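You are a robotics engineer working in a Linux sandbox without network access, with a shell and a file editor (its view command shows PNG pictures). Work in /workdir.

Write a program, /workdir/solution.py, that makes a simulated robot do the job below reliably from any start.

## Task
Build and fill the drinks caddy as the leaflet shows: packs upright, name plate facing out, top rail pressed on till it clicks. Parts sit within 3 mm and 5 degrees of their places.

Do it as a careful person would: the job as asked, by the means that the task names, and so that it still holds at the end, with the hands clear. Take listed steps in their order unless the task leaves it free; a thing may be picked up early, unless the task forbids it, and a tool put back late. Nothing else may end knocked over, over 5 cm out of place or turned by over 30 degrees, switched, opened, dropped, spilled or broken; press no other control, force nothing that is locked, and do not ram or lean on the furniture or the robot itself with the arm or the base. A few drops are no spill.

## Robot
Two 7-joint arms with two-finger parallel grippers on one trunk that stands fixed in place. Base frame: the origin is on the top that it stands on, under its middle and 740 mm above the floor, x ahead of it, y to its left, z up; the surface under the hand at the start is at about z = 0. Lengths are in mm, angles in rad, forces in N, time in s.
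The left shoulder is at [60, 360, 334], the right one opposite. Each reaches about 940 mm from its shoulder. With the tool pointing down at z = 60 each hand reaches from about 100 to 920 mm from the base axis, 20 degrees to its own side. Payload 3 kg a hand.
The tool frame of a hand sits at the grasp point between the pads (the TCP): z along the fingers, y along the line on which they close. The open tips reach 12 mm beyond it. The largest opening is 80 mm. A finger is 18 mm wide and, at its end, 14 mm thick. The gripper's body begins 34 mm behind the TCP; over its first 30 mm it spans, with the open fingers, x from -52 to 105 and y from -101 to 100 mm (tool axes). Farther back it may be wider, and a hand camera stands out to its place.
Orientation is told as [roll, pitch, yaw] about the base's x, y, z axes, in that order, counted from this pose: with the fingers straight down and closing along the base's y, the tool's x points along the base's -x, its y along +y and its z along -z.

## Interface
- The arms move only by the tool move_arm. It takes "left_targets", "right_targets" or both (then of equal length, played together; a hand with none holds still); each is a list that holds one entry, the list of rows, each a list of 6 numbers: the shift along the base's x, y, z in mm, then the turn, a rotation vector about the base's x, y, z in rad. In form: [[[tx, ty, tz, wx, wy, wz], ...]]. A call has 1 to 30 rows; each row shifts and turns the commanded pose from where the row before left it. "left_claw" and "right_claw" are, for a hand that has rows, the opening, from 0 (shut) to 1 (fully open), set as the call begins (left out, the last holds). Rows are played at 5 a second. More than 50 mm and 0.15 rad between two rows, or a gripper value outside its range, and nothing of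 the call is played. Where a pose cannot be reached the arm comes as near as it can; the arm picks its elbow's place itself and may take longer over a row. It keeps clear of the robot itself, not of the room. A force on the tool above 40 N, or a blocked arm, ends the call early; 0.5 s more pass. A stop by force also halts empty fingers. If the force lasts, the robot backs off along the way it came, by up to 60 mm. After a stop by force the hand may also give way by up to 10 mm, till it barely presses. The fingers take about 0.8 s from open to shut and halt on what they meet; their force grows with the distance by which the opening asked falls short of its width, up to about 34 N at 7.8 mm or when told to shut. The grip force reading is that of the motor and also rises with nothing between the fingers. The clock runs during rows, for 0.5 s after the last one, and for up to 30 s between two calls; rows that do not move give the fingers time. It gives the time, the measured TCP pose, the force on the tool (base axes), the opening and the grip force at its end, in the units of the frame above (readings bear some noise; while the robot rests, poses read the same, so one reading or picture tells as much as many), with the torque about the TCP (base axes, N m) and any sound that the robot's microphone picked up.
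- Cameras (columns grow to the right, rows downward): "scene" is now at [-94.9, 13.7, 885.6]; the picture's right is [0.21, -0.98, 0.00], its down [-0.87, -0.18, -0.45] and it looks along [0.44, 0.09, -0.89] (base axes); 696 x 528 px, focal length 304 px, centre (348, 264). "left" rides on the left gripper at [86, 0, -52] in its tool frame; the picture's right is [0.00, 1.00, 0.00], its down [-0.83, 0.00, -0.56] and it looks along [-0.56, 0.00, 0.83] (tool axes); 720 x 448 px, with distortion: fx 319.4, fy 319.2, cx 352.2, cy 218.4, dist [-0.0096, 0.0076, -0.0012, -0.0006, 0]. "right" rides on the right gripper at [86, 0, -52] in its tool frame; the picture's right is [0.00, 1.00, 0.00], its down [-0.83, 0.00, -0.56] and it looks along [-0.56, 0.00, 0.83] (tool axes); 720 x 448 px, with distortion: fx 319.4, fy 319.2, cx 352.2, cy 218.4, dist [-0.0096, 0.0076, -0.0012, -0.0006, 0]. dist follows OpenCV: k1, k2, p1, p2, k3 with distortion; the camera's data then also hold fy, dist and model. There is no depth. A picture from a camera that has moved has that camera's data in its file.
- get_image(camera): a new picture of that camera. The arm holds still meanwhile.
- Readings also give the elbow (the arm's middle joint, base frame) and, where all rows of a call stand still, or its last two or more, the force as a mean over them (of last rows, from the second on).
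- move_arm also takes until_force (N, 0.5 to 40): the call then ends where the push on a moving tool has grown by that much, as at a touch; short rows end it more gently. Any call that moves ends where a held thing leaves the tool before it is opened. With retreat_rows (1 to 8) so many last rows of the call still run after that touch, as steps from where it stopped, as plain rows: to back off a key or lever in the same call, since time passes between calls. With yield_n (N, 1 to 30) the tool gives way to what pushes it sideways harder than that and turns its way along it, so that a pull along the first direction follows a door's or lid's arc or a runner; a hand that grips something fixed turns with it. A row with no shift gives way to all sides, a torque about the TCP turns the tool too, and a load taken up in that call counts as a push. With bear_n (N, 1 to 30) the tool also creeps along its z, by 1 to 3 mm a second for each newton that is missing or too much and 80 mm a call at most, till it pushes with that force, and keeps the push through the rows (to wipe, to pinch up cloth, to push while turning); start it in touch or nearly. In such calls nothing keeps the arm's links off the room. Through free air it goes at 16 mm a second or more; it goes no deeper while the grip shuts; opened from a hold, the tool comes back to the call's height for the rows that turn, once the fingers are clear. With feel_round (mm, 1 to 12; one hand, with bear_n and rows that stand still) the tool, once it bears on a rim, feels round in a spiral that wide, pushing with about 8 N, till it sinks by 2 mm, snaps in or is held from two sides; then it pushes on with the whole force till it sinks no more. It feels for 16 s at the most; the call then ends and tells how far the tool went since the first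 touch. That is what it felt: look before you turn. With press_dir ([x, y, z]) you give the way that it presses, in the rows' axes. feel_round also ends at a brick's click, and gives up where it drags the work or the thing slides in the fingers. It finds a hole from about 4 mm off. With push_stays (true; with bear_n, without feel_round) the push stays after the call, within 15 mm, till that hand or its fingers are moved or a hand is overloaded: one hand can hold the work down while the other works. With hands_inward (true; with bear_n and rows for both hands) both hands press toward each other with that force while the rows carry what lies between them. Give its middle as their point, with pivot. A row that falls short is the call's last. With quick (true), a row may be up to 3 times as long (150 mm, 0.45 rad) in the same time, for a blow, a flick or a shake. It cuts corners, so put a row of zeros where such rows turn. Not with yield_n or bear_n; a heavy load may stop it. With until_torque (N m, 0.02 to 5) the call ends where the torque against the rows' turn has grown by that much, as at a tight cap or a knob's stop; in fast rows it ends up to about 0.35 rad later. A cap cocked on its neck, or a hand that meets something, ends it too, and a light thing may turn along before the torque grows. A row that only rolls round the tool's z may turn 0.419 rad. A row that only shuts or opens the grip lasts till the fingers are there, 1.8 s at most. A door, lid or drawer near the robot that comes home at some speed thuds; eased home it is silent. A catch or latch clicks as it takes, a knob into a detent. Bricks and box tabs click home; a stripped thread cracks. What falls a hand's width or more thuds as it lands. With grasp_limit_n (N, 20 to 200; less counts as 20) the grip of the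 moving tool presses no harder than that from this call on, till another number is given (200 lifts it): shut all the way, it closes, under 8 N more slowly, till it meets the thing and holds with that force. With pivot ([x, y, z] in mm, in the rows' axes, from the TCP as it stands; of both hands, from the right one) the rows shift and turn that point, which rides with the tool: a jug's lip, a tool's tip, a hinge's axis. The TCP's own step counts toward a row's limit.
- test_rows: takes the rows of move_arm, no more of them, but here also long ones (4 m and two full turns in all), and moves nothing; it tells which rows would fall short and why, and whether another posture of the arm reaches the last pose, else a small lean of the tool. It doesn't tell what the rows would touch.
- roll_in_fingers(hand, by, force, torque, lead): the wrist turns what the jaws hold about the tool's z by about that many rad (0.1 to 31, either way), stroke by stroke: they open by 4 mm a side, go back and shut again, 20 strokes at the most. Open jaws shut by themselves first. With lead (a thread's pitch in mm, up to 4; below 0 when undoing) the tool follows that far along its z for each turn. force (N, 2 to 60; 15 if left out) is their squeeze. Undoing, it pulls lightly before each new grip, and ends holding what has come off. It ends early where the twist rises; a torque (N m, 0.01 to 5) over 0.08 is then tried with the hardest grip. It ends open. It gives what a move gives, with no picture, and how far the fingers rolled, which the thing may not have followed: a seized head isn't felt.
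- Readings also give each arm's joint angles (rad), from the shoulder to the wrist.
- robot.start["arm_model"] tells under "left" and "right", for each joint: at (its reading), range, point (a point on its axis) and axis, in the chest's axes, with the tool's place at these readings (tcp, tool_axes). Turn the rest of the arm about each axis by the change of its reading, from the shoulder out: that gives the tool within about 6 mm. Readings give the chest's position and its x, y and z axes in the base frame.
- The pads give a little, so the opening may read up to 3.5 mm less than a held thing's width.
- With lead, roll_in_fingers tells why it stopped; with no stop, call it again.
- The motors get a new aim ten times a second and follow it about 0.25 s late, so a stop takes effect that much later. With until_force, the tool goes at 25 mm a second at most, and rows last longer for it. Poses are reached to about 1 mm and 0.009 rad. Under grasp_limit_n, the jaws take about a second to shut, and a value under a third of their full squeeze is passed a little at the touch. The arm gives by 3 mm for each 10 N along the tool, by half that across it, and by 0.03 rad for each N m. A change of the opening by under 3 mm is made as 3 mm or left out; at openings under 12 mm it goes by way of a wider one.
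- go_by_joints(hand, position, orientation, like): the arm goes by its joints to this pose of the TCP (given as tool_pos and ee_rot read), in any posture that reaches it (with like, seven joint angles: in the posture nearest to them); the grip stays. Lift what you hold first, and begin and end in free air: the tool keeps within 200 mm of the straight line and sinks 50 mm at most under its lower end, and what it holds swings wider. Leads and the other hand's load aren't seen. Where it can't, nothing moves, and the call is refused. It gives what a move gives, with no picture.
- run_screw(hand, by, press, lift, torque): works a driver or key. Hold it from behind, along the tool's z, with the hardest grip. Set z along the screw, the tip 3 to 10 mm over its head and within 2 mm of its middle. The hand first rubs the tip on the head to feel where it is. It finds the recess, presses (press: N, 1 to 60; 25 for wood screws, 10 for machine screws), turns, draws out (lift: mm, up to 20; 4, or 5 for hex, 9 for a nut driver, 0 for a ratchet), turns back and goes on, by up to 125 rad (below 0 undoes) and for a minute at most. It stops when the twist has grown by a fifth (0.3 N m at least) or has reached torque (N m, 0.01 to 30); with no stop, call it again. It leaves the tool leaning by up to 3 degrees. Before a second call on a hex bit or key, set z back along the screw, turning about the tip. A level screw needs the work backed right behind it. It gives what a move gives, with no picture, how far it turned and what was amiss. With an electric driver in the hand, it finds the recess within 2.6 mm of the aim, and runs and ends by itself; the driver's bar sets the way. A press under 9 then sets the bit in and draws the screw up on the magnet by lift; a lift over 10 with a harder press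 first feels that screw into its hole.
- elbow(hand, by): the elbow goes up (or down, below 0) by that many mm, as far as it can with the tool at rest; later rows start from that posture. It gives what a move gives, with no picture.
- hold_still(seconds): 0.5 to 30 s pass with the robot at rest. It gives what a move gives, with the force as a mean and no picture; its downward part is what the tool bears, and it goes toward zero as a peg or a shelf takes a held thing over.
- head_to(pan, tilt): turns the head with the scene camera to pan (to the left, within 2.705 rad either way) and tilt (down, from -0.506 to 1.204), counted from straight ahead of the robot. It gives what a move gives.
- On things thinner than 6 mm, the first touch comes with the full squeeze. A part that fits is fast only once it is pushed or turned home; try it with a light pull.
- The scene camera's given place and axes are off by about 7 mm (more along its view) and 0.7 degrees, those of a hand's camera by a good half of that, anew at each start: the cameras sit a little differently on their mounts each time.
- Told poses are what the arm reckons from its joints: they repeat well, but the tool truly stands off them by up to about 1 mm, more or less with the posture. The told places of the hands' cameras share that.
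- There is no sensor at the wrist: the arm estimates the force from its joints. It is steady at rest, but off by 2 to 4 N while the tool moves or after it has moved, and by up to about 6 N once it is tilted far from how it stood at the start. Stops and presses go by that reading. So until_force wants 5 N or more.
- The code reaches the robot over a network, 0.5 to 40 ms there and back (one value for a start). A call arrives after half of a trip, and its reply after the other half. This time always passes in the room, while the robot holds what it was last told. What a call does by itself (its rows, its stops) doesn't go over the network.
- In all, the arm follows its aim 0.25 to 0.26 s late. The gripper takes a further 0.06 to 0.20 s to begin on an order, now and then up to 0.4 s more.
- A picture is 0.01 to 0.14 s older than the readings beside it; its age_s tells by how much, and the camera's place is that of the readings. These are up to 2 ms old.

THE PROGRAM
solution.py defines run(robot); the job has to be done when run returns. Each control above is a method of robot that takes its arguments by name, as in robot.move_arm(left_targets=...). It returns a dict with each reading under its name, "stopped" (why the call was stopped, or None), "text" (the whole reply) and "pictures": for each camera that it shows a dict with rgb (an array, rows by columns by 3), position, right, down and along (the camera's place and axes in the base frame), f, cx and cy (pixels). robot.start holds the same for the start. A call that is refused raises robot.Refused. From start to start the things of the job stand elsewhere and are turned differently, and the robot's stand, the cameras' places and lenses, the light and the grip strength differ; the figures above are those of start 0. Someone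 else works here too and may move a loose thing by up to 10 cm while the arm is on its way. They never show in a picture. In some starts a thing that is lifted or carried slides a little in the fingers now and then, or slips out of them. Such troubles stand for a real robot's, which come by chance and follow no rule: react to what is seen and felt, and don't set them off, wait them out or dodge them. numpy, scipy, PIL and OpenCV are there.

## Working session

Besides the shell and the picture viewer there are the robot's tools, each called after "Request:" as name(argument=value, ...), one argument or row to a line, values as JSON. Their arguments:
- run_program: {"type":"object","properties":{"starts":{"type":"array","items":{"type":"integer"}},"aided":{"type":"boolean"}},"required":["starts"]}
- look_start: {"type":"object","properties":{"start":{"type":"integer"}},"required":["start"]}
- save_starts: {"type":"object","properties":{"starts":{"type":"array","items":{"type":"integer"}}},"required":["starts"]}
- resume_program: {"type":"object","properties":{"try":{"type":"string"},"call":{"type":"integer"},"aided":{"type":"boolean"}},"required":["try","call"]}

Start 0 reads:
time_s: 0.0
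left_tool_pos: [585.6, 238.8, 244.1]
left_ee_rot: [0.0, 0.0, 0.003]
left_force: [0.0, 0.0, 0.0]
left_torque: [0.0, 0.0, 0.0]
left_width: 80.1
left_finger_force: 0.1
left_joint angles: [0.154, 0.082, 0.073, 2.208, -0.009, 0.852, 0.236]
left_elbow: [165.9, 336.8, 641.9]
right_tool_pos: [515.0, -184.2, 251.8]
right_ee_rot: [0.0, 0.0, 0.002]
right_force: [0.0, 0.0, 0.0]
right_torque: [0.0, 0.0, 0.0]
right_width: 80.1
right_finger_force: 0.1
right_joint angles: [0.272, -0.073, 0.096, 2.379, 0.009, 0.834, 0.361]
right_elbow: [114.8, -336.9, 654.8]
chest position: [0.0, -0.1, 334.1]
chest axes: [[1.0, 0.0004, 0.0], [-0.0004, 1.0, 0.0], [0.0, 0.0, 1.0]]
head pan, tilt: [0.208, 1.103]
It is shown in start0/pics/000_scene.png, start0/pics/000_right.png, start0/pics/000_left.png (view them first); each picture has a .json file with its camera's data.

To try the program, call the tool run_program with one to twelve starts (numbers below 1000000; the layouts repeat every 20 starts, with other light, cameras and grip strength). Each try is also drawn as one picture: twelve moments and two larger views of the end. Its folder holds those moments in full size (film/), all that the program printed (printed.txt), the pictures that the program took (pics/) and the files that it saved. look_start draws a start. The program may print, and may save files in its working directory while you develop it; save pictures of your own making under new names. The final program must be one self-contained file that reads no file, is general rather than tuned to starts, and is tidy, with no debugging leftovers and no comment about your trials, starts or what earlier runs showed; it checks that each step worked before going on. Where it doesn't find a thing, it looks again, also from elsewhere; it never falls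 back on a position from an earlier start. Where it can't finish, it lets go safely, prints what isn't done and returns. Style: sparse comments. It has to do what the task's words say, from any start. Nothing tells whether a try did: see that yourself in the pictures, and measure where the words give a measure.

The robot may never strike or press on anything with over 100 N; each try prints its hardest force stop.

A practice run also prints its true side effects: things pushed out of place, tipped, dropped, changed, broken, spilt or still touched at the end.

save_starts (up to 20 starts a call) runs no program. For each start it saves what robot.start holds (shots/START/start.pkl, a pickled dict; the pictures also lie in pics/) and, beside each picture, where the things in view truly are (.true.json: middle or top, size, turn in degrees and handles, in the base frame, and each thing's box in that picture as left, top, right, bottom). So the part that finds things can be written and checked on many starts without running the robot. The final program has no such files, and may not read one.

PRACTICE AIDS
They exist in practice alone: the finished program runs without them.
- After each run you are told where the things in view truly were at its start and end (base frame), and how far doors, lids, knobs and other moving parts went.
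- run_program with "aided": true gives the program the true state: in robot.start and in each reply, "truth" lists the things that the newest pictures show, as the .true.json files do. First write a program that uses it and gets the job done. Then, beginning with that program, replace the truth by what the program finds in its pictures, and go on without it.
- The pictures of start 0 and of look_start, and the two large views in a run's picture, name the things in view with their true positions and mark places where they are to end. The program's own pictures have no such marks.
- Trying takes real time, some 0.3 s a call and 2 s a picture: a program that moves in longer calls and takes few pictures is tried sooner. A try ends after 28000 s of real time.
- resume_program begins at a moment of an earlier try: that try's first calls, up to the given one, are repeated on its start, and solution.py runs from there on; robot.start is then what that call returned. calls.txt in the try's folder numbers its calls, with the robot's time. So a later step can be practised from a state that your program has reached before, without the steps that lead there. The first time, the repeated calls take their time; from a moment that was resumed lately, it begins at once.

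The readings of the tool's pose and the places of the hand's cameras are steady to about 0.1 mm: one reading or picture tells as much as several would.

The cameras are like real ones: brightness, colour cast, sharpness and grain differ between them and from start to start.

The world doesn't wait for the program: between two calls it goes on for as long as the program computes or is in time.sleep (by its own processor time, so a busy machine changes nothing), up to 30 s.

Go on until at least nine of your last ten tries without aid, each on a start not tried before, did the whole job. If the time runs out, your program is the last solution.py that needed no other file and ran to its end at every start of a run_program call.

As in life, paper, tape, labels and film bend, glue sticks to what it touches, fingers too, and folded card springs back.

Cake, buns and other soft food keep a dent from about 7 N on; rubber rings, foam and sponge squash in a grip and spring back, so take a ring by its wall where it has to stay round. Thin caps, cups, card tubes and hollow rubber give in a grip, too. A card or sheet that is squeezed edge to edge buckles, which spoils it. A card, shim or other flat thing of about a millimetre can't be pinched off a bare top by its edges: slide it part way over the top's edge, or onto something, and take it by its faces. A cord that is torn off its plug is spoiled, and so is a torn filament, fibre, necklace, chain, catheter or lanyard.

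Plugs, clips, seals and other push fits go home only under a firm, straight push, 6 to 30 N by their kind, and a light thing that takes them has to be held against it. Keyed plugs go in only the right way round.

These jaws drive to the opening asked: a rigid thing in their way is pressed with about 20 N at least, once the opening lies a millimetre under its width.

```bash
cd /workdir; ls -laR . | head -50; cat start0/pics/*.json; nproc; free -g; python3 -c "import numpy, scipy, cv2, PIL; print(numpy.__version__, scipy.__version__, cv2.__version__, PIL.__version__)"
```

```text
.:
total 16
drwxr-xr-x  4 agent agent 4096 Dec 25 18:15 .
drwxr-xr-x 22 root  root  4096 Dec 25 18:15 ..
drwxr-xr-x  2 agent agent 4096 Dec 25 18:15 pics
drwxr-xr-x  3 agent agent 4096 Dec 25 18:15 start0

./pics:
total 8
drwxr-xr-x 2 agent agent 4096 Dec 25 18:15 .
drwxr-xr-x 4 agent agent 4096 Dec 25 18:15 ..

./start0:
total 12
drwxr-xr-x 3 agent agent 4096 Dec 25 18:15 .
drwxr-xr-x 4 agent agent 4096 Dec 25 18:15 ..
drwxr-xr-x 2 agent agent 4096 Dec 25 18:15 pics

./start0/pics:
total 1388
drwxr-xr-x 2 agent agent   4096 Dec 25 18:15 .
drwxr-xr-x 3 agent agent   4096 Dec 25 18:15 ..
-rw-r--r-- 1 agent agent    270 Jan  1  1970 000_left.json
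-rw-r--r-- 1 agent agent 505164 Jan  1  1970 000_left.png
-rw-r--r-- 1 agent agent    273 Jan  1  1970 000_right.json
-rw-r--r-- 1 agent agent 381812 Jan  1  1970 000_right.png
-rw-r--r-- 1 agent agent    193 Jan  1  1970 000_scene.json
-rw-r--r-- 1 agent agent 506922 Jan  1  1970 000_scene.png
{"position": [499.3, 238.1, 296.5], "right": [-0.0028, 1.0, 0.0003], "down": [0.827, 0.0022, 0.5623], "along": [0.5623, 0.0018, -0.827], "f": 319.4, "cx": 352.2, "cy": 218.4, "fy": 319.2, "dist": [-0.0096, 0.0076, -0.0012, -0.0006, 0], "model": "radial", "age_s": 0.101}{"position": [429.8, -183.6, 304.1], "right": [-0.0007, 1.0, 0.0002], "down": [0.8269, 0.0004, 0.5622], "along": [0.5622, 0.0005, -0.8269], "f": 319.4, "cx": 352.2, "cy": 218.4, "fy": 319.2, "dist": [-0.0096, 0.0076, -0.0012, -0.0006, 0], "model": "radial", "age_s": 0.101}{"position": [-94.9, 13.7, 885.6], "right": [0.2064, -0.9785, 0.0], "down": [-0.8737, -0.1843, -0.4501], "along": [0.4404, 0.0929, -0.893], "f": 304.5, "cx": 348.0, "cy": 264.0, "age_s": 0.097}2
               total        used        free      shared  buff/cache   available
Mem:               3           0           3           0           0           3
Swap:              0           0           0
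2.3.5 1.16.1 4.12.0 12.3.0
```

View /workdir/start0/pics/000_scene.png

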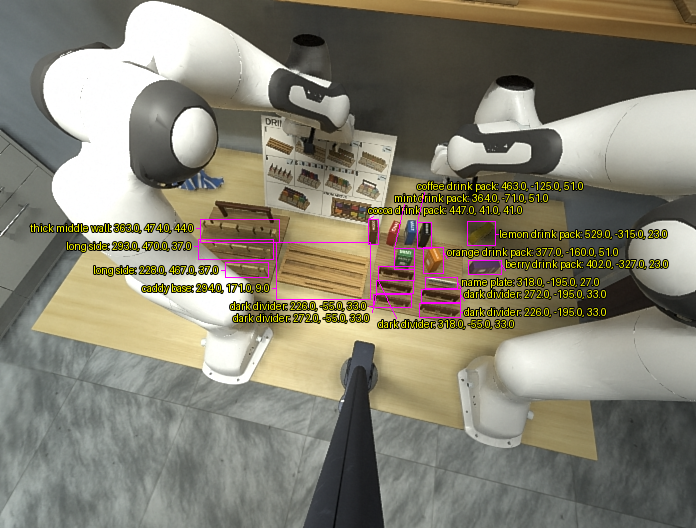

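View /workdir/start0/pics/000_left.png

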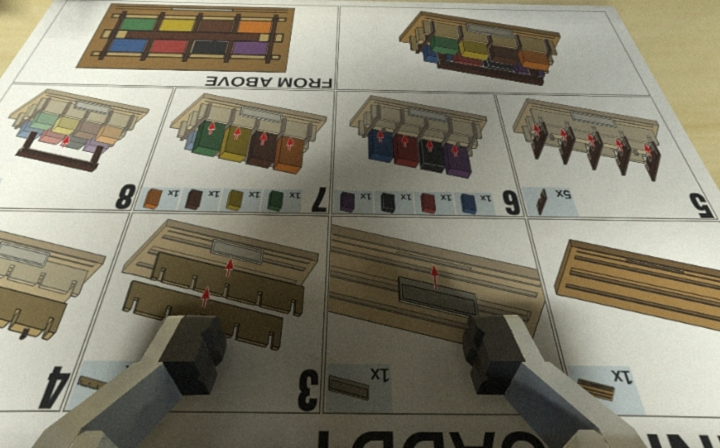

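View /workdir/start0/pics/000_right.png

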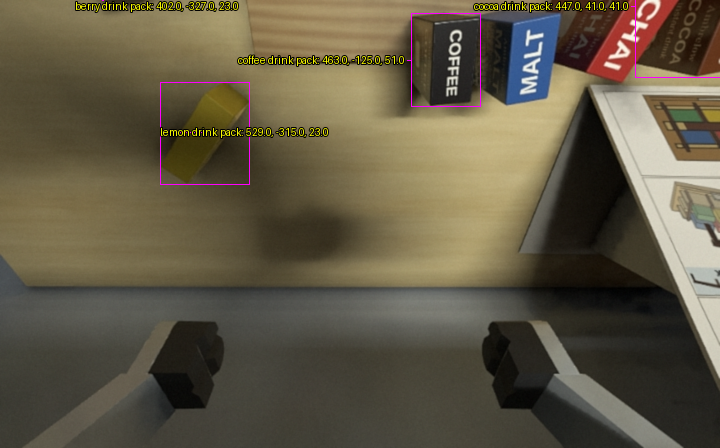

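Request:
save_starts(
  starts=[0,1,2,3,4,5,6,7,8,9,10,11,12,13,14,15,16,17,18,19],
)

```text
shots/0: start.pkl, pics/000_scene.true.json, pics/000_right.true.json, pics/000_left.true.json
shots/1: start.pkl, pics/000_scene.true.json, pics/000_right.true.json, pics/000_left.true.json
shots/2: start.pkl, pics/000_scene.true.json, pics/000_right.true.json, pics/000_left.true.json
shots/3: start.pkl, pics/000_scene.true.json, pics/000_right.true.json, pics/000_left.true.json
shots/4: start.pkl, pics/000_scene.true.json, pics/000_right.true.json, pics/000_left.true.json
shots/5: start.pkl, pics/000_scene.true.json, pics/000_right.true.json, pics/000_left.true.json
shots/6: start.pkl, pics/000_scene.true.json, pics/000_right.true.json, pics/000_left.true.json
shots/7: start.pkl, pics/000_scene.true.json, pics/000_right.true.json, pics/000_left.true.json
shots/8: start.pkl, pics/000_scene.true.json, pics/000_right.true.json, pics/000_left.true.json
shots/9: start.pkl, pics/000_scene.true.json, pics/000_right.true.json, pics/000_left.true.json
shots/10: start.pkl, pics/000_scene.true.json, pics/000_right.true.json, pics/000_left.true.json
shots/11: start.pkl, pics/000_scene.true.json, pics/000_right.true.json, pics/000_left.true.json
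shots/12: start.pkl, pics/000_scene.true.json, pics/000_right.true.json, pics/000_left.true.json
shots/13: start.pkl, pics/000_scene.true.json, pics/000_right.true.json, pics/000_left.true.json
shots/14: start.pkl, pics/000_scene.true.json, pics/000_right.true.json, pics/000_left.true.json
shots/15: start.pkl, pics/000_scene.true.json, pics/000_right.true.json, pics/000_left.true.json
shots/16: start.pkl, pics/000_scene.true.json, pics/000_right.true.json, pics/000_left.true.json
shots/17: start.pkl, pics/000_scene.true.json, pics/000_right.true.json, pics/000_left.true.json
shots/18: start.pkl, pics/000_scene.true.json, pics/000_right.true.json, pics/000_left.true.json
shots/19: start.pkl, pics/000_scene.true.json, pics/000_right.true.json, pics/000_left.true.json
```

```bash
cd /workdir; ls -R shots/0; cat shots/0/pics/000_scene.true.json; echo; cat shots/0/pics/000_left.true.json; echo; python3 -c "
import pickle
d=pickle.load(open('shots/0/start.pkl','rb'))
for k,v in d.items():
    if k=='pictures':
        for c,p in v.items():
            print(c,{a:(b.shape if a=='rgb' else b) for a,b in p.items()})
    else: print(k,repr(v))
"
```

```text
shots/0:
pics
start.pkl

shots/0/pics:
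000_left.json
000_left.png
000_left.true.json
000_right.json
000_right.png
000_right.true.json
000_scene.json
000_scene.png
000_scene.true.json
{"time_s": 0.0, "things": [{"name": "caddy base", "centre": [294.0, 171.0, 9.0], "size": [276.0, 140.0, 18.0], "yaw": -90.0, "tilt": 0, "foot_top_z": [0.0, 18.0], "box": [276, 242, 370, 299]}, {"name": "long side", "centre": [228.0, 467.0, 37.0], "size": [254.0, 6.0, 54.0], "yaw": -87.0, "tilt": 0, "foot_top_z": [10.0, 64.0], "box": [225, 262, 268, 277]}, {"name": "long side", "centre": [293.0, 470.0, 37.0], "size": [254.0, 6.0, 54.0], "yaw": -87.0, "tilt": 0, "foot_top_z": [10.0, 64.0], "box": [198, 239, 273, 259]}, {"name": "thick middle wall", "centre": [363.0, 474.0, 44.0], "size": [254.0, 16.0, 68.0], "yaw": -87.0, "tilt": 0, "foot_top_z": [10.0, 78.0], "box": [200, 219, 279, 242]}, {"name": "dark divider", "centre": [226.0, -55.0, 33.0], "size": [6.0, 106.0, 46.0], "yaw": 0.0, "tilt": 0, "foot_top_z": [10.0, 56.0], "box": [373, 294, 411, 307]}, {"name": "dark divider", "centre": [226.0, -195.0, 33.0], "size": [6.0, 106.0, 46.0], "yaw": 0.0, "tilt": 0, "foot_top_z": [10.0, 56.0], "box": [419, 303, 460, 317]}, {"name": "dark divider", "centre": [272.0, -55.0, 33.0], "size": [6.0, 106.0, 46.0], "yaw": 0.0, "tilt": 0, "foot_top_z": [10.0, 56.0], "box": [376, 280, 413, 293]}, {"name": "dark divider", "centre": [272.0, -195.0, 33.0], "size": [6.0, 106.0, 46.0], "yaw": 0.0, "tilt": 0, "foot_top_z": [10.0, 56.0], "box": [421, 289, 460, 302]}, {"name": "dark divider", "centre": [318.0, -55.0, 33.0], "size": [6.0, 106.0, 46.0], "yaw": 0.0, "tilt": 0, "foot_top_z": [10.0, 56.0], "box": [378, 266, 414, 280]}, {"name": "name plate", "centre": [318.0, -195.0, 27.0], "size": [90.0, 4.0, 34.0], "yaw": -90.0, "tilt": 0, "foot_top_z": [10.0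, 44.0], "box": [425, 277, 457, 288]}, {"name": "orange drink pack", "centre": [377.0, -160.0, 51.0], "size": [46.0, 26.0, 82.0], "yaw": -152.0, "tilt": 0, "foot_top_z": [10.0, 92.0], "box": [423, 247, 443, 273]}, {"name": "cocoa drink pack", "centre": [447.0, 41.0, 41.0], "size": [46.0, 26.0, 82.0], "yaw": -169.0, "tilt": 0, "foot_top_z": [0.0, 82.0], "box": [368, 219, 378, 244]}, {"name": "lemon drink pack", "centre": [529.0, -315.0, 23.0], "size": [46.0, 26.0, 82.0], "yaw": 56.0, "tilt": 90, "foot_top_z": [0.0, 46.0], "box": [467, 221, 495, 245]}, {"name": "mint drink pack", "centre": [364.0, -71.0, 51.0], "size": [46.0, 26.0, 82.0], "yaw": -89.0, "tilt": 0, "foot_top_z": [10.0, 92.0], "box": [394, 248, 414, 269]}, {"name": "berry drink pack", "centre": [402.0, -327.0, 23.0], "size": [46.0, 26.0, 82.0], "yaw": 105.0, "tilt": 90, "foot_top_z": [0.0, 46.0], "box": [468, 260, 501, 274]}, {"name": "coffee drink pack", "centre": [463.0, -125.0, 51.0], "size": [46.0, 26.0, 82.0], "yaw": 5.0, "tilt": 0, "foot_top_z": [10.0, 92.0], "box": [417, 222, 431, 248]}]}
{"time_s": 0.0, "things": [{"name": "caddy base", "centre": [294.0, 171.0, 9.0], "size": [276.0, 140.0, 18.0], "yaw": -90.0, "tilt": 0, "foot_top_z": [0.0, 18.0]}, {"name": "long side", "centre": [228.0, 467.0, 37.0], "size": [254.0, 6.0, 54.0], "yaw": -87.0, "tilt": 0, "foot_top_z": [10.0, 64.0]}, {"name": "long side", "centre": [293.0, 470.0, 37.0], "size": [254.0, 6.0, 54.0], "yaw": -87.0, "tilt": 0, "foot_top_z": [10.0, 64.0]}, {"name": "thick middle wall", "centre": [363.0, 474.0, 44.0], "size": [254.0, 16.0, 68.0], "yaw": -87.0, "tilt": 0, "foot_top_z": [10.0, 78.0]}, {"name": "dark divider", "centre": [226.0, -55.0, 33.0], "size": [6.0, 106.0, 46.0], "yaw": 0.0, "tilt": 0, "foot_top_z": [10.0, 56.0]}, {"name":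 "dark divider", "centre": [226.0, -195.0, 33.0], "size": [6.0, 106.0, 46.0], "yaw": 0.0, "tilt": 0, "foot_top_z": [10.0, 56.0]}, {"name": "dark divider", "centre": [272.0, -55.0, 33.0], "size": [6.0, 106.0, 46.0], "yaw": 0.0, "tilt": 0, "foot_top_z": [10.0, 56.0]}, {"name": "dark divider", "centre": [272.0, -195.0, 33.0], "size": [6.0, 106.0, 46.0], "yaw": 0.0, "tilt": 0, "foot_top_z": [10.0, 56.0]}, {"name": "dark divider", "centre": [318.0, -55.0, 33.0], "size": [6.0, 106.0, 46.0], "yaw": 0.0, "tilt": 0, "foot_top_z": [10.0, 56.0]}, {"name": "name plate", "centre": [318.0, -195.0, 27.0], "size": [90.0, 4.0, 34.0], "yaw": -90.0, "tilt": 0, "foot_top_z": [10.0, 44.0]}, {"name": "orange drink pack", "centre": [377.0, -160.0, 51.0], "size": [46.0, 26.0, 82.0], "yaw": -152.0, "tilt": 0, "foot_top_z": [10.0, 92.0]}, {"name": "cocoa drink pack", "centre": [447.0, 41.0, 41.0], "size": [46.0, 26.0, 82.0], "yaw": -169.0, "tilt": 0, "foot_top_z": [0.0, 82.0]}, {"name": "lemon drink pack", "centre": [529.0, -315.0, 23.0], "size": [46.0, 26.0, 82.0], "yaw": 56.0, "tilt": 90, "foot_top_z": [0.0, 46.0]}, {"name": "mint drink pack", "centre": [364.0, -71.0, 51.0], "size": [46.0, 26.0, 82.0], "yaw": -89.0, "tilt": 0, "foot_top_z": [10.0, 92.0]}, {"name": "berry drink pack", "centre": [402.0, -327.0, 23.0], "size": [46.0, 26.0, 82.0], "yaw": 105.0, "tilt": 90, "foot_top_z": [0.0, 46.0]}, {"name": "coffee drink pack", "centre": [463.0, -125.0, 51.0], "size": [46.0, 26.0, 82.0], "yaw": 5.0, "tilt": 0, "foot_top_z": [10.0, 92.0]}]}
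stopped None
text 'time_s: 0.0\nleft_tool_pos: [585.6, 238.8, 244.1]\nleft_ee_rot: [0.0, 0.0, 0.003]\nleft_force: [0.0, 0.0, 0.0]\nleft_torque: [0.0, 0.0, 0.0]\nleft_width: 80.1\nleft_finger_force: 0.1\nleft_joint angles: [0.154, 0.082, 0.073, 2.208, -0.009, 0.852, 0.236]\nleft_elbow: [165.9, 336.8, 641.9]\nright_tool_pos: [515.0, -184.2, 251.8]\nright_ee_rot: [0.0, 0.0, 0.002]\nright_force: [0.0, 0.0, 0.0]\nright_torque: [0.0, 0.0, 0.0]\nright_width: 80.1\nright_finger_force: 0.1\nright_joint angles: [0.272, -0.073, 0.096, 2.379, 0.009, 0.834, 0.361]\nright_elbow: [114.8, -336.9, 654.8]\nchest position: [0.0, -0.1, 334.1]\nchest axes: [[1.0, 0.0004, 0.0], [-0.0004, 1.0, 0.0], [0.0, 0.0, 1.0]]\nhead pan, tilt: [0.208, 1.103]'
time_s 0.0
left_tool_pos [585.6, 238.8, 244.1]
left_ee_rot [0.0, 0.0, 0.003]
left_force [0.0, 0.0, 0.0]
left_torque [0.0, 0.0, 0.0]
left_width 80.1
left_finger_force 0.1
left_joint angles [0.154, 0.082, 0.073, 2.208, -0.009, 0.852, 0.236]
left_elbow [165.9, 336.8, 641.9]
right_tool_pos [515.0, -184.2, 251.8]
right_ee_rot [0.0, 0.0, 0.002]
right_force [0.0, 0.0, 0.0]
right_torque [0.0, 0.0, 0.0]
right_width 80.1
right_finger_force 0.1
right_joint angles [0.272, -0.073, 0.096, 2.379, 0.009, 0.834, 0.361]
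right_elbow [114.8, -336.9, 654.8]
chest position [0.0, -0.1, 334.1]
chest axes [[1.0, 0.0004, 0.0], [-0.0004, 1.0, 0.0], [0.0, 0.0, 1.0]]
head pan, tilt [0.208, 1.103]
scene {'position': array([-94.9,  13.7, 885.6]), 'right': array([ 0.2064, -0.9785,  0.    ]), 'down': array([-0.8737, -0.1843, -0.4501]), 'along': array([ 0.4404,  0.0929, -0.893 ]), 'f': 304.5, 'cx': 348.0, 'cy': 264.0, 'age_s': 0.097, 'rgb': (528, 696, 3)}
right {'position': array([ 429.8, -183.6,  304.1]), 'right': array([-7.e-04,  1.e+00,  2.e-04]), 'down': array([8.269e-01, 4.000e-04, 5.622e-01]), 'along': array([ 5.622e-01,  5.000e-04, -8.269e-01]), 'f': 319.4, 'cx': 352.2, 'cy': 218.4, 'fy': 319.2, 'dist': array([-0.0096,  0.0076, -0.0012, -0.0006,  0.    ]), 'model': 'radial', 'age_s': 0.101, 'rgb': (448, 720, 3)}
left {'position': array([499.3, 238.1, 296.5]), 'right': array([-2.8e-03,  1.0e+00,  3.0e-04]), 'down': array([0.827 , 0.0022, 0.5623]), 'along': array([ 0.5623,  0.0018, -0.827 ]), 'f': 319.4, 'cx': 352.2, 'cy': 218.4, 'fy': 319.2, 'dist': array([-0.0096,  0.0076, -0.0012, -0.0006,  0.    ]), 'model': 'radial', 'age_s': 0.101, 'rgb': (448, 720, 3)}
arm_model {'left': {'at': [0.15446, 0.08273, 0.07383, 2.20749, -0.00855, 0.8512, 0.23614], 'range': [[-2.86234, 2.86234], [-1.72788, 1.72788], [-2.86234, 2.86234], [0.10472, 3.03687], [-2.86234, 2.86234], [-0.57596, 3.12414], [-3.64774, 2.07694]], 'point': [[60.0, 360.0, 0.0], [60.0, 360.0, 0.0], [85.8, 356.0, 315.0], [165.9, 337.4, 308.1], [500.0, 258.7, 117.2], [500.0, 258.7, 117.2], [585.6, 238.3, 10.2]], 'axis': [[0.0, 0.0, -1.0], [0.1538, 0.9881, 0.0], [-0.0817, 0.0127, -0.9966], [0.226, 0.9741, -0.0061], [-0.7319, 0.1739, 0.6589], [0.2315, 0.9728, 0.0004], [-0.0004, -0.0003, 1.0]], 'slides': [False, False, False, False, False, False, False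], 'tcp': [585.7, 238.3, -89.8], 'tool_axes': [[-1.0, -0.0024, -0.0004], [-0.0024, 1.0, 0.0003], [0.0004, 0.0003, -1.0]]}, 'right': {'at': [0.27175, -0.07313, 0.09617, 2.37888, 0.00942, 0.83514, 0.36076], 'range': [[-2.86234, 2.86234], [-1.72788, 1.72788], [-2.86234, 2.86234], [0.10472, 3.03687], [-2.86234, 2.86234], [-0.57596, 3.12414], [-3.64774, 2.07694]], 'point': [[60.0, -360.0, 0.0], [60.0, -360.0, 0.0], [37.8, -366.2, 315.2], [114.5, -336.6, 321.2], [432.4, -215.6, 124.8], [432.4, -215.6, 124.8], [514.8, -184.5, 17.8]], 'axis': [[0.0, 0.0, 1.0], [-0.2684, 0.9633, 0.0], [-0.0703, -0.0196, 0.9973], [-0.3595, 0.9331, -0.007], [0.6937, 0.2622, -0.6708], [-0.3536, 0.9354, 0.0], [0.0004, 0.0001, -1.0]], 'slides': [False, False, False, False, False, False, False], 'tcp': [514.8, -184.4, -82.2], 'tool_axes': [[-1.0, -0.0007, -0.0004], [-0.0007, 1.0, 0.0001], [0.0004, 0.0001, -1.0]]}}
```

```bash
cd /workdir; python3 -c "
import json
for s in range(20):
    d={}
    for c in ['scene','left','right']:
        for t in json.load(open(f'shots/{s}/pics/000_{c}.true.json'))['things']:
            d[(t['name'],tuple(t['centre']))]=t
    print('---',s)
    for t in d.values():
        print('  ',t['name'],t['centre'],t['size'],t['yaw'],t['tilt'], {k:v for k,v in t.items() if k not in ('name','centre','size','yaw','tilt','box','foot_top_z')} or '')
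" | head -220
```

```text
--- 0
   caddy base [294.0, 171.0, 9.0] [276.0, 140.0, 18.0] -90.0 0 
   long side [228.0, 467.0, 37.0] [254.0, 6.0, 54.0] -87.0 0 
   long side [293.0, 470.0, 37.0] [254.0, 6.0, 54.0] -87.0 0 
   thick middle wall [363.0, 474.0, 44.0] [254.0, 16.0, 68.0] -87.0 0 
   dark divider [226.0, -55.0, 33.0] [6.0, 106.0, 46.0] 0.0 0 
   dark divider [226.0, -195.0, 33.0] [6.0, 106.0, 46.0] 0.0 0 
   dark divider [272.0, -55.0, 33.0] [6.0, 106.0, 46.0] 0.0 0 
   dark divider [272.0, -195.0, 33.0] [6.0, 106.0, 46.0] 0.0 0 
   dark divider [318.0, -55.0, 33.0] [6.0, 106.0, 46.0] 0.0 0 
   name plate [318.0, -195.0, 27.0] [90.0, 4.0, 34.0] -90.0 0 
   orange drink pack [377.0, -160.0, 51.0] [46.0, 26.0, 82.0] -152.0 0 
   cocoa drink pack [447.0, 41.0, 41.0] [46.0, 26.0, 82.0] -169.0 0 
   lemon drink pack [529.0, -315.0, 23.0] [46.0, 26.0, 82.0] 56.0 90 
   mint drink pack [364.0, -71.0, 51.0] [46.0, 26.0, 82.0] -89.0 0 
   berry drink pack [402.0, -327.0, 23.0] [46.0, 26.0, 82.0] 105.0 90 
   coffee drink pack [463.0, -125.0, 51.0] [46.0, 26.0, 82.0] 5.0 0 
--- 1
   caddy base [289.0, 185.0, 9.0] [276.0, 140.0, 18.0] -89.0 0 
   long side [232.0, 502.0, 37.0] [254.0, 6.0, 54.0] -89.0 0 
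   long side [297.0, 503.0, 37.0] [254.0, 6.0, 54.0] -89.0 0 
   thick middle wall [367.0, 504.0, 44.0] [254.0, 16.0, 68.0] -89.0 0 
   dark divider [226.0, -55.0, 33.0] [6.0, 106.0, 46.0] 0.0 0 
   dark divider [226.0, -195.0, 33.0] [6.0, 106.0, 46.0] 0.0 0 
   dark divider [272.0, -55.0, 33.0] [6.0, 106.0, 46.0] 0.0 0 
   dark divider [272.0, -195.0, 33.0] [6.0, 106.0, 46.0] 0.0 0 
   dark divider [318.0, -55.0, 33.0] [6.0, 106.0, 46.0] 0.0 0 
   name plate [318.0, -195.0, 27.0] [90.0, 4.0, 34.0] -90.0 0 
   orange drink pack [543.0, -135.0, 23.0] [46.0, 26.0, 82.0] 103.0 90 
   cocoa drink pack [369.0, -151.0, 51.0] [46.0, 26.0, 82.0] -178.0 0 
   lemon drink pack [537.0, -243.0, 23.0] [46.0, 26.0, 82.0] -2.0 90 
   mint drink pack [437.0, -169.0, 51.0] [46.0, 26.0, 82.0] -173.0 0 
   berry drink pack [364.0, -221.0, 51.0] [46.0, 26.0, 82.0] -13.0 0 
   coffee drink pack [409.0, 53.0, 41.0] [46.0, 26.0, 82.0] -148.0 0 
--- 2
   caddy base [246.0, 75.0, 9.0] [276.0, 140.0, 18.0] -6.0 0 
   long side [231.0, 393.0, 37.0] [254.0, 6.0, 54.0] -87.0 0 
   long side [296.0, 396.0, 37.0] [254.0, 6.0, 54.0] -87.0 0 
   thick middle wall [366.0, 400.0, 44.0] [254.0, 16.0, 68.0] -87.0 0 
   dark divider [224.0, -155.0, 33.0] [6.0, 106.0, 46.0] 0.0 0 
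   dark divider [225.0, -295.0, 33.0] [6.0, 106.0, 46.0] 0.0 0 
   dark divider [270.0, -154.0, 33.0] [6.0, 106.0, 46.0] 0.0 0 
   dark divider [271.0, -294.0, 33.0] [6.0, 106.0, 46.0] 0.0 0 
   dark divider [316.0, -154.0, 33.0] [6.0, 106.0, 46.0] 0.0 0 
   name plate [317.0, -294.0, 27.0] [90.0, 4.0, 34.0] -90.0 0 
   orange drink pack [412.0, -51.0, 41.0] [46.0, 26.0, 82.0] -4.0 0 
   cocoa drink pack [379.0, -260.0, 51.0] [46.0, 26.0, 82.0] -90.0 0 
   lemon drink pack [445.0, -331.0, 51.0] [46.0, 26.0, 82.0] -90.0 0 
   mint drink pack [378.0, -116.0, 51.0] [46.0, 26.0, 82.0] -90.0 0 
   berry drink pack [379.0, -332.0, 51.0] [46.0, 26.0, 82.0] -90.0 0 
   coffee drink pack [445.0, -259.0, 51.0] [46.0, 26.0, 82.0] -90.0 0 
--- 3
   caddy base [293.0, 180.0, 9.0] [276.0, 140.0, 18.0] -90.0 0 
   long side [224.0, 488.0, 37.0] [254.0, 6.0, 54.0] -85.0 0 
   long side [289.0, 494.0, 37.0] [254.0, 6.0, 54.0] -85.0 0 
   thick middle wall [359.0, 501.0, 44.0] [254.0, 16.0, 68.0] -85.0 0 
   dark divider [226.0, -55.0, 33.0] [6.0, 106.0, 46.0] 0.0 0 
   dark divider [226.0, -195.0, 33.0] [6.0, 106.0, 46.0] 0.0 0 
   dark divider [272.0, -55.0, 33.0] [6.0, 106.0, 46.0] 0.0 0 
   dark divider [272.0, -195.0, 33.0] [6.0, 106.0, 46.0] 0.0 0 
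   dark divider [318.0, -55.0, 33.0] [6.0, 106.0, 46.0] 0.0 0 
   name plate [318.0, -195.0, 27.0] [90.0, 4.0, 34.0] -90.0 0 
   orange drink pack [411.0, 51.0, 41.0] [46.0, 26.0, 82.0] -58.0 0 
   cocoa drink pack [380.0, -161.0, 51.0] [46.0, 26.0, 82.0] -90.0 0 
   lemon drink pack [450.0, -324.0, 13.0] [46.0, 26.0, 82.0] 175.0 90 
   mint drink pack [366.0, -33.0, 51.0] [46.0, 26.0, 82.0] 162.0 0 
   berry drink pack [380.0, -233.0, 51.0] [46.0, 26.0, 82.0] -90.0 0 
   coffee drink pack [432.0, -152.0, 51.0] [46.0, 26.0, 82.0] -70.0 0 
--- 4
   caddy base [329.0, 180.0, 9.0] [276.0, 140.0, 18.0] 130.0 0 
   long side [238.0, 485.0, 37.0] [254.0, 6.0, 54.0] -90.0 0 
   long side [303.0, 485.0, 37.0] [254.0, 6.0, 54.0] -90.0 0 
   thick middle wall [373.0, 485.0, 44.0] [254.0, 16.0, 68.0] -90.0 0 
   dark divider [226.0, -55.0, 33.0] [6.0, 106.0, 46.0] 0.0 0 
   dark divider [226.0, -195.0, 33.0] [6.0, 106.0, 46.0] 0.0 0 
   dark divider [272.0, -55.0, 33.0] [6.0, 106.0, 46.0] 0.0 0 
   dark divider [272.0, -195.0, 33.0] [6.0, 106.0, 46.0] 0.0 0 
   dark divider [318.0, -55.0, 33.0] [6.0, 106.0, 46.0] 0.0 0 
   name plate [318.0, -195.0, 27.0] [90.0, 4.0, 34.0] -90.0 0 
   orange drink pack [461.0, -77.0, 51.0] [46.0, 26.0, 82.0] 174.0 0 
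   cocoa drink pack [365.0, -158.0, 51.0] [46.0, 26.0, 82.0] 149.0 0 
   lemon drink pack [437.0, -237.0, 51.0] [46.0, 26.0, 82.0] -135.0 0 
   mint drink pack [380.0, -17.0, 51.0] [46.0, 26.0, 82.0] -90.0 0 
   berry drink pack [380.0, -233.0, 51.0] [46.0, 26.0, 82.0] -90.0 0 
   coffee drink pack [427.0, -146.0, 51.0] [46.0, 26.0, 82.0] 2.0 0 
--- 5
   caddy base [232.0, 89.0, 9.0] [276.0, 140.0, 18.0] -157.0 0 
   long side [228.0, 383.0, 37.0] [254.0, 6.0, 54.0] -86.0 0 
   long side [292.0, 387.0, 37.0] [254.0, 6.0, 54.0] -86.0 0 
   thick middle wall [362.0, 392.0, 44.0] [254.0, 16.0, 68.0] -86.0 0 
   dark divider [225.0, -158.0, 33.0] [6.0, 106.0, 46.0] -3.0 0 
   dark divider [217.0, -298.0, 33.0] [6.0, 106.0, 46.0] -3.0 0 
   dark divider [271.0, -161.0, 33.0] [6.0, 106.0, 46.0] -3.0 0 
   dark divider [263.0, -300.0, 33.0] [6.0, 106.0, 46.0] -3.0 0 
   dark divider [317.0, -163.0, 33.0] [6.0, 106.0, 46.0] -3.0 0 
   name plate [309.0, -303.0, 27.0] [90.0, 4.0, 34.0] -93.0 0 
   orange drink pack [529.0, -169.0, 15.0] [46.0, 26.0, 82.0] 113.0 89 
   cocoa drink pack [365.0, -304.0, 51.0] [46.0, 26.0, 82.0] -80.0 0 
   lemon drink pack [519.0, -387.0, 13.0] [46.0, 26.0, 82.0] 75.0 90 
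   mint drink pack [365.0, -128.0, 51.0] [46.0, 26.0, 82.0] -117.0 0 
   berry drink pack [354.0, -369.0, 51.0] [46.0, 26.0, 82.0] 5.0 0 
   coffee drink pack [417.0, -169.0, 51.0] [46.0, 26.0, 82.0] 88.0 0 
--- 6
   caddy base [243.0, 84.0, 9.0] [276.0, 140.0, 18.0] 155.0 0 
   long side [229.0, 412.0, 37.0] [254.0, 6.0, 54.0] -90.0 0 
   long side [294.0, 412.0, 37.0] [254.0, 6.0, 54.0] -90.0 0 
   thick middle wall [364.0, 412.0, 44.0] [254.0, 16.0, 68.0] -90.0 0 
   dark divider [226.0, -155.0, 33.0] [6.0, 106.0, 46.0] 0.0 0 
   dark divider [226.0, -295.0, 33.0] [6.0, 106.0, 46.0] 0.0 0 
   dark divider [272.0, -155.0, 33.0] [6.0, 106.0, 46.0] 0.0 0 
   dark divider [272.0, -295.0, 33.0] [6.0, 106.0, 46.0] 0.0 0 
   dark divider [318.0, -155.0, 33.0] [6.0, 106.0, 46.0] 0.0 0 
   name plate [318.0, -295.0, 27.0] [90.0, 4.0, 34.0] -90.0 0 
   orange drink pack [443.0, -46.0, 41.0] [46.0, 26.0, 82.0] -7.0 0 
   cocoa drink pack [363.0, -261.0, 51.0] [46.0, 26.0, 82.0] 18.0 0 
   lemon drink pack [524.0, -318.0, 13.0] [46.0, 26.0, 82.0] -85.0 90 
   mint drink pack [469.0, -184.0, 51.0] [46.0, 26.0, 82.0] -68.0 0 
   berry drink pack [371.0, -325.0, 51.0] [46.0, 26.0, 82.0] 77.0 0 
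   coffee drink pack [446.0, -261.0, 51.0] [46.0, 26.0, 82.0] -90.0 0 
--- 7
   caddy base [242.0, 185.0, 9.0] [276.0, 140.0, 18.0] -87.0 0 
   long side [234.0, 510.0, 37.0] [254.0, 6.0, 54.0] -93.0 0 
   long side [299.0, 507.0, 37.0] [254.0, 6.0, 54.0] -93.0 0 
   thick middle wall [369.0, 503.0, 44.0] [254.0, 16.0, 68.0] -93.0 0 
   dark divider [219.0, -52.0, 33.0] [6.0, 106.0, 46.0] 2.0 0 
   dark divider [223.0, -192.0, 33.0] [6.0, 106.0, 46.0] 2.0 0 
   dark divider [265.0, -51.0, 33.0] [6.0, 106.0, 46.0] 2.0 0 
   dark divider [269.0, -190.0, 33.0] [6.0, 106.0, 46.0] 2.0 0 
   dark divider [311.0, -49.0, 33.0] [6.0, 106.0, 46.0] 2.0 0 
   name plate [315.0, -189.0, 27.0] [90.0, 4.0, 34.0] -88.0 0 
   orange drink pack [452.0, -86.0, 51.0] [46.0, 26.0, 82.0] 150.0 0 
   cocoa drink pack [376.0, -153.0, 51.0] [46.0, 26.0, 82.0] -88.0 0 
   lemon drink pack [531.0, -266.0, 13.0] [46.0, 26.0, 82.0] 70.0 90 
   mint drink pack [351.0, -19.0, 51.0] [46.0, 26.0, 82.0] -171.0 0 
   berry drink pack [410.0, -318.0, 13.0] [46.0, 26.0, 82.0] 179.0 90 
   coffee drink pack [529.0, -122.0, 23.0] [46.0, 26.0, 82.0] 21.0 90 
--- 8
   caddy base [258.0, 196.0, 9.0] [276.0, 140.0, 18.0] 178.0 0 
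   long side [233.0, 507.0, 37.0] [254.0, 6.0, 54.0] -90.0 0 
   long side [298.0, 507.0, 37.0] [254.0, 6.0, 54.0] -90.0 0 
   thick middle wall [368.0, 508.0, 44.0] [254.0, 16.0, 68.0] -90.0 0 
   dark divider [226.0, -55.0, 33.0] [6.0, 106.0, 46.0] 0.0 0 
   dark divider [226.0, -195.0, 33.0] [6.0, 106.0, 46.0] 0.0 0 
   dark divider [272.0, -55.0, 33.0] [6.0, 106.0, 46.0] 0.0 0 
   dark divider [272.0, -195.0, 33.0] [6.0, 106.0, 46.0] 0.0 0 
   dark divider [318.0, -55.0, 33.0] [6.0, 106.0, 46.0] 0.0 0 
   name plate [318.0, -195.0, 27.0] [90.0, 4.0, 34.0] -90.0 0 
   orange drink pack [457.0, -92.0, 51.0] [46.0, 26.0, 82.0] -123.0 0 
   cocoa drink pack [396.0, -165.0, 51.0] [46.0, 26.0, 82.0] 37.0 0 
   lemon drink pack [446.0, -233.0, 51.0] [46.0, 26.0, 82.0] -90.0 0 
   mint drink pack [420.0, -23.0, 51.0] [46.0, 26.0, 82.0] 106.0 0 
   berry drink pack [380.0, -233.0, 51.0] [46.0, 26.0, 82.0] -90.0 0 
   coffee drink pack [544.0, -143.0, 23.0] [46.0, 26.0, 82.0] 0.0 90 
--- 9
   caddy base [322.0, 213.0, 9.0] [276.0, 140.0, 18.0] -178.0 0 
   long side [224.0, 478.0, 37.0] [254.0, 6.0, 54.0] -85.0 0 
   long side [288.0, 484.0, 37.0] [254.0, 6.0, 54.0] -85.0 0 
   thick middle wall [358.0, 491.0, 44.0] [254.0, 16.0, 68.0] -85.0 0 
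   dark divider [226.0, -55.0, 33.0] [6.0, 106.0, 46.0] 0.0 0 
   dark divider [226.0, -195.0, 33.0] [6.0, 106.0, 46.0] 0.0 0 
   dark divider [272.0, -55.0, 33.0] [6.0, 106.0, 46.0] 0.0 0 
   dark divider [272.0, -195.0, 33.0] [6.0, 106.0, 46.0] 0.0 0 
   dark divider [318.0, -55.0, 33.0] [6.0, 106.0, 46.0] 0.0 0 
   name plate [318.0, -195.0, 27.0] [90.0, 4.0, 34.0] -90.0 0 
   orange drink pack [446.0, -89.0, 51.0] [46.0, 26.0, 82.0] -90.0 0 
   cocoa drink pack [380.0, -161.0, 51.0] [46.0, 26.0, 82.0] -90.0 0 
   lemon drink pack [533.0, -265.0, 13.0] [46.0, 26.0, 82.0] 86.0 90 
   mint drink pack [362.0, -15.0, 51.0] [46.0, 26.0, 82.0] -171.0 0 
   berry drink pack [380.0, -233.0, 51.0] [46.0, 26.0, 82.0] -90.0 0 
   coffee drink pack [446.0, -161.0, 51.0] [46.0, 26.0, 82.0] -90.0 0 
--- 10
   caddy base [300.0, 208.0, 9.0] [276.0, 140.0, 18.0] -177.0 0 
   long side [238.0, 485.0, 37.0] [254.0, 6.0, 54.0] -90.0 0 
   long side [303.0, 485.0, 37.0] [254.0, 6.0, 54.0] -90.0 0 
   thick middle wall [373.0, 485.0, 44.0] [254.0, 16.0, 68.0] -90.0 0 
   dark divider [226.0, -55.0, 33.0] [6.0, 106.0, 46.0] 0.0 0 
   dark divider [226.0, -195.0, 33.0] [6.0, 106.0, 46.0] 0.0 0 
   dark divider [272.0, -55.0, 33.0] [6.0, 106.0, 46.0] 0.0 0 
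   dark divider [272.0, -195.0, 33.0] [6.0, 106.0, 46.0] 0.0 0 
   dark divider [318.0, -55.0, 33.0] [6.0, 106.0, 46.0] 0.0 0 
   name plate [318.0, -195.0, 27.0] [90.0, 4.0, 34.0] -90.0 0 
   orange drink pack [446.0, -89.0, 51.0] [46.0, 26.0, 82.0] -90.0 0 
   cocoa drink pack [380.0, -161.0, 51.0] [46.0, 26.0, 82.0] -90.0 0 
   lemon drink pack [446.0, -233.0, 51.0] [46.0, 26.0, 82.0] -90.0 0 
   mint drink pack [379.0, -4.0, 51.0] [46.0, 26.0, 82.0] -27.0 0 
   berry drink pack [380.0, -233.0, 51.0] [46.0, 26.0, 82.0] -90.0 0 
   coffee drink pack [446.0, -161.0, 51.0] [46.0, 26.0, 82.0] -90.0 0 
--- 11
   caddy base [318.0, 184.0, 9.0] [276.0, 140.0, 18.0] -96.0 0 
   long side [238.0, 485.0, 37.0] [254.0, 6.0, 54.0] -90.0 0 
   long side [303.0, 485.0, 37.0] [254.0, 6.0, 54.0] -90.0 0 
   thick middle wall [373.0, 485.0, 44.0] [254.0, 16.0, 68.0] -90.0 0 
   dark divider [223.0, -57.0, 33.0] [6.0, 106.0, 46.0] -1.0 0 
   dark divider [222.0, -197.0, 33.0] [6.0, 106.0, 46.0] -1.0 0 
   dark divider [269.0, -57.0, 33.0] [6.0, 106.0, 46.0] -1.0 0 
   dark divider [268.0, -197.0, 33.0] [6.0, 106.0, 46.0] -1.0 0 
   dark divider [315.0, -57.0, 33.0] [6.0, 106.0, 46.0] -1.0 0 
   name plate [314.0, -197.0, 27.0] [90.0, 4.0, 34.0] -91.0 0 
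   orange drink pack [460.0, -49.0, 51.0] [46.0, 26.0, 82.0] 81.0 0 
   cocoa drink pack [376.0, -164.0, 51.0] [46.0, 26.0, 82.0] -91.0 0 
   lemon drink pack [459.0, -260.0, 51.0] [46.0, 26.0, 82.0] -177.0 0 
   mint drink pack [378.0, -20.0, 51.0] [46.0, 26.0, 82.0] -91.0 0 
   berry drink pack [392.0, -242.0, 51.0] [46.0, 26.0, 82.0] 100.0 0 
   coffee drink pack [442.0, -165.0, 51.0] [46.0, 26.0, 82.0] -91.0 0 
--- 12
   caddy base [236.0, 184.0, 9.0] [276.0, 140.0, 18.0] -161.0 0 
   long side [225.0, 508.0, 37.0] [254.0, 6.0, 54.0] -96.0 0 
   long side [289.0, 502.0, 37.0] [254.0, 6.0, 54.0] -96.0 0 
   thick middle wall [359.0, 495.0, 44.0] [254.0, 16.0, 68.0] -96.0 0 
   dark divider [226.0, -55.0, 33.0] [6.0, 106.0, 46.0] 0.0 0 
   dark divider [226.0, -195.0, 33.0] [6.0, 106.0, 46.0] 0.0 0 
   dark divider [272.0, -55.0, 33.0] [6.0, 106.0, 46.0] 0.0 0 
   dark divider [272.0, -195.0, 33.0] [6.0, 106.0, 46.0] 0.0 0 
   dark divider [318.0, -55.0, 33.0] [6.0, 106.0, 46.0] 0.0 0 
   name plate [318.0, -195.0, 27.0] [90.0, 4.0, 34.0] -90.0 0 
   orange drink pack [537.0, -61.0, 15.0] [46.0, 26.0, 82.0] -67.0 89 
   cocoa drink pack [380.0, -161.0, 51.0] [46.0, 26.0, 82.0] -90.0 0 
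   lemon drink pack [448.0, -330.0, 23.0] [46.0, 26.0, 82.0] 68.0 90 
   mint drink pack [399.0, -7.0, 51.0] [46.0, 26.0, 82.0] 75.0 0 
   berry drink pack [380.0, -233.0, 51.0] [46.0, 26.0, 82.0] -90.0 0 Exception ignored on flushing sys.stdout:
BrokenPipeError: [Errno 32] Broken pipe
```

```bash
cd /workdir; mkdir -p v; python3 -c "
from PIL import Image
import pickle
for g in range(5):
    M=Image.new('RGB',(696*2,528*2))
    for i in range(4):
        d=pickle.load(open(f'shots/{g*4+i}/start.pkl','rb'))
        M.paste(Image.fromarray(d['pictures']['scene']['rgb']),((i%2)*696,(i//2)*528))
    M.save(f'v/sc{g}.png')
"
```

```text
(no output)
```

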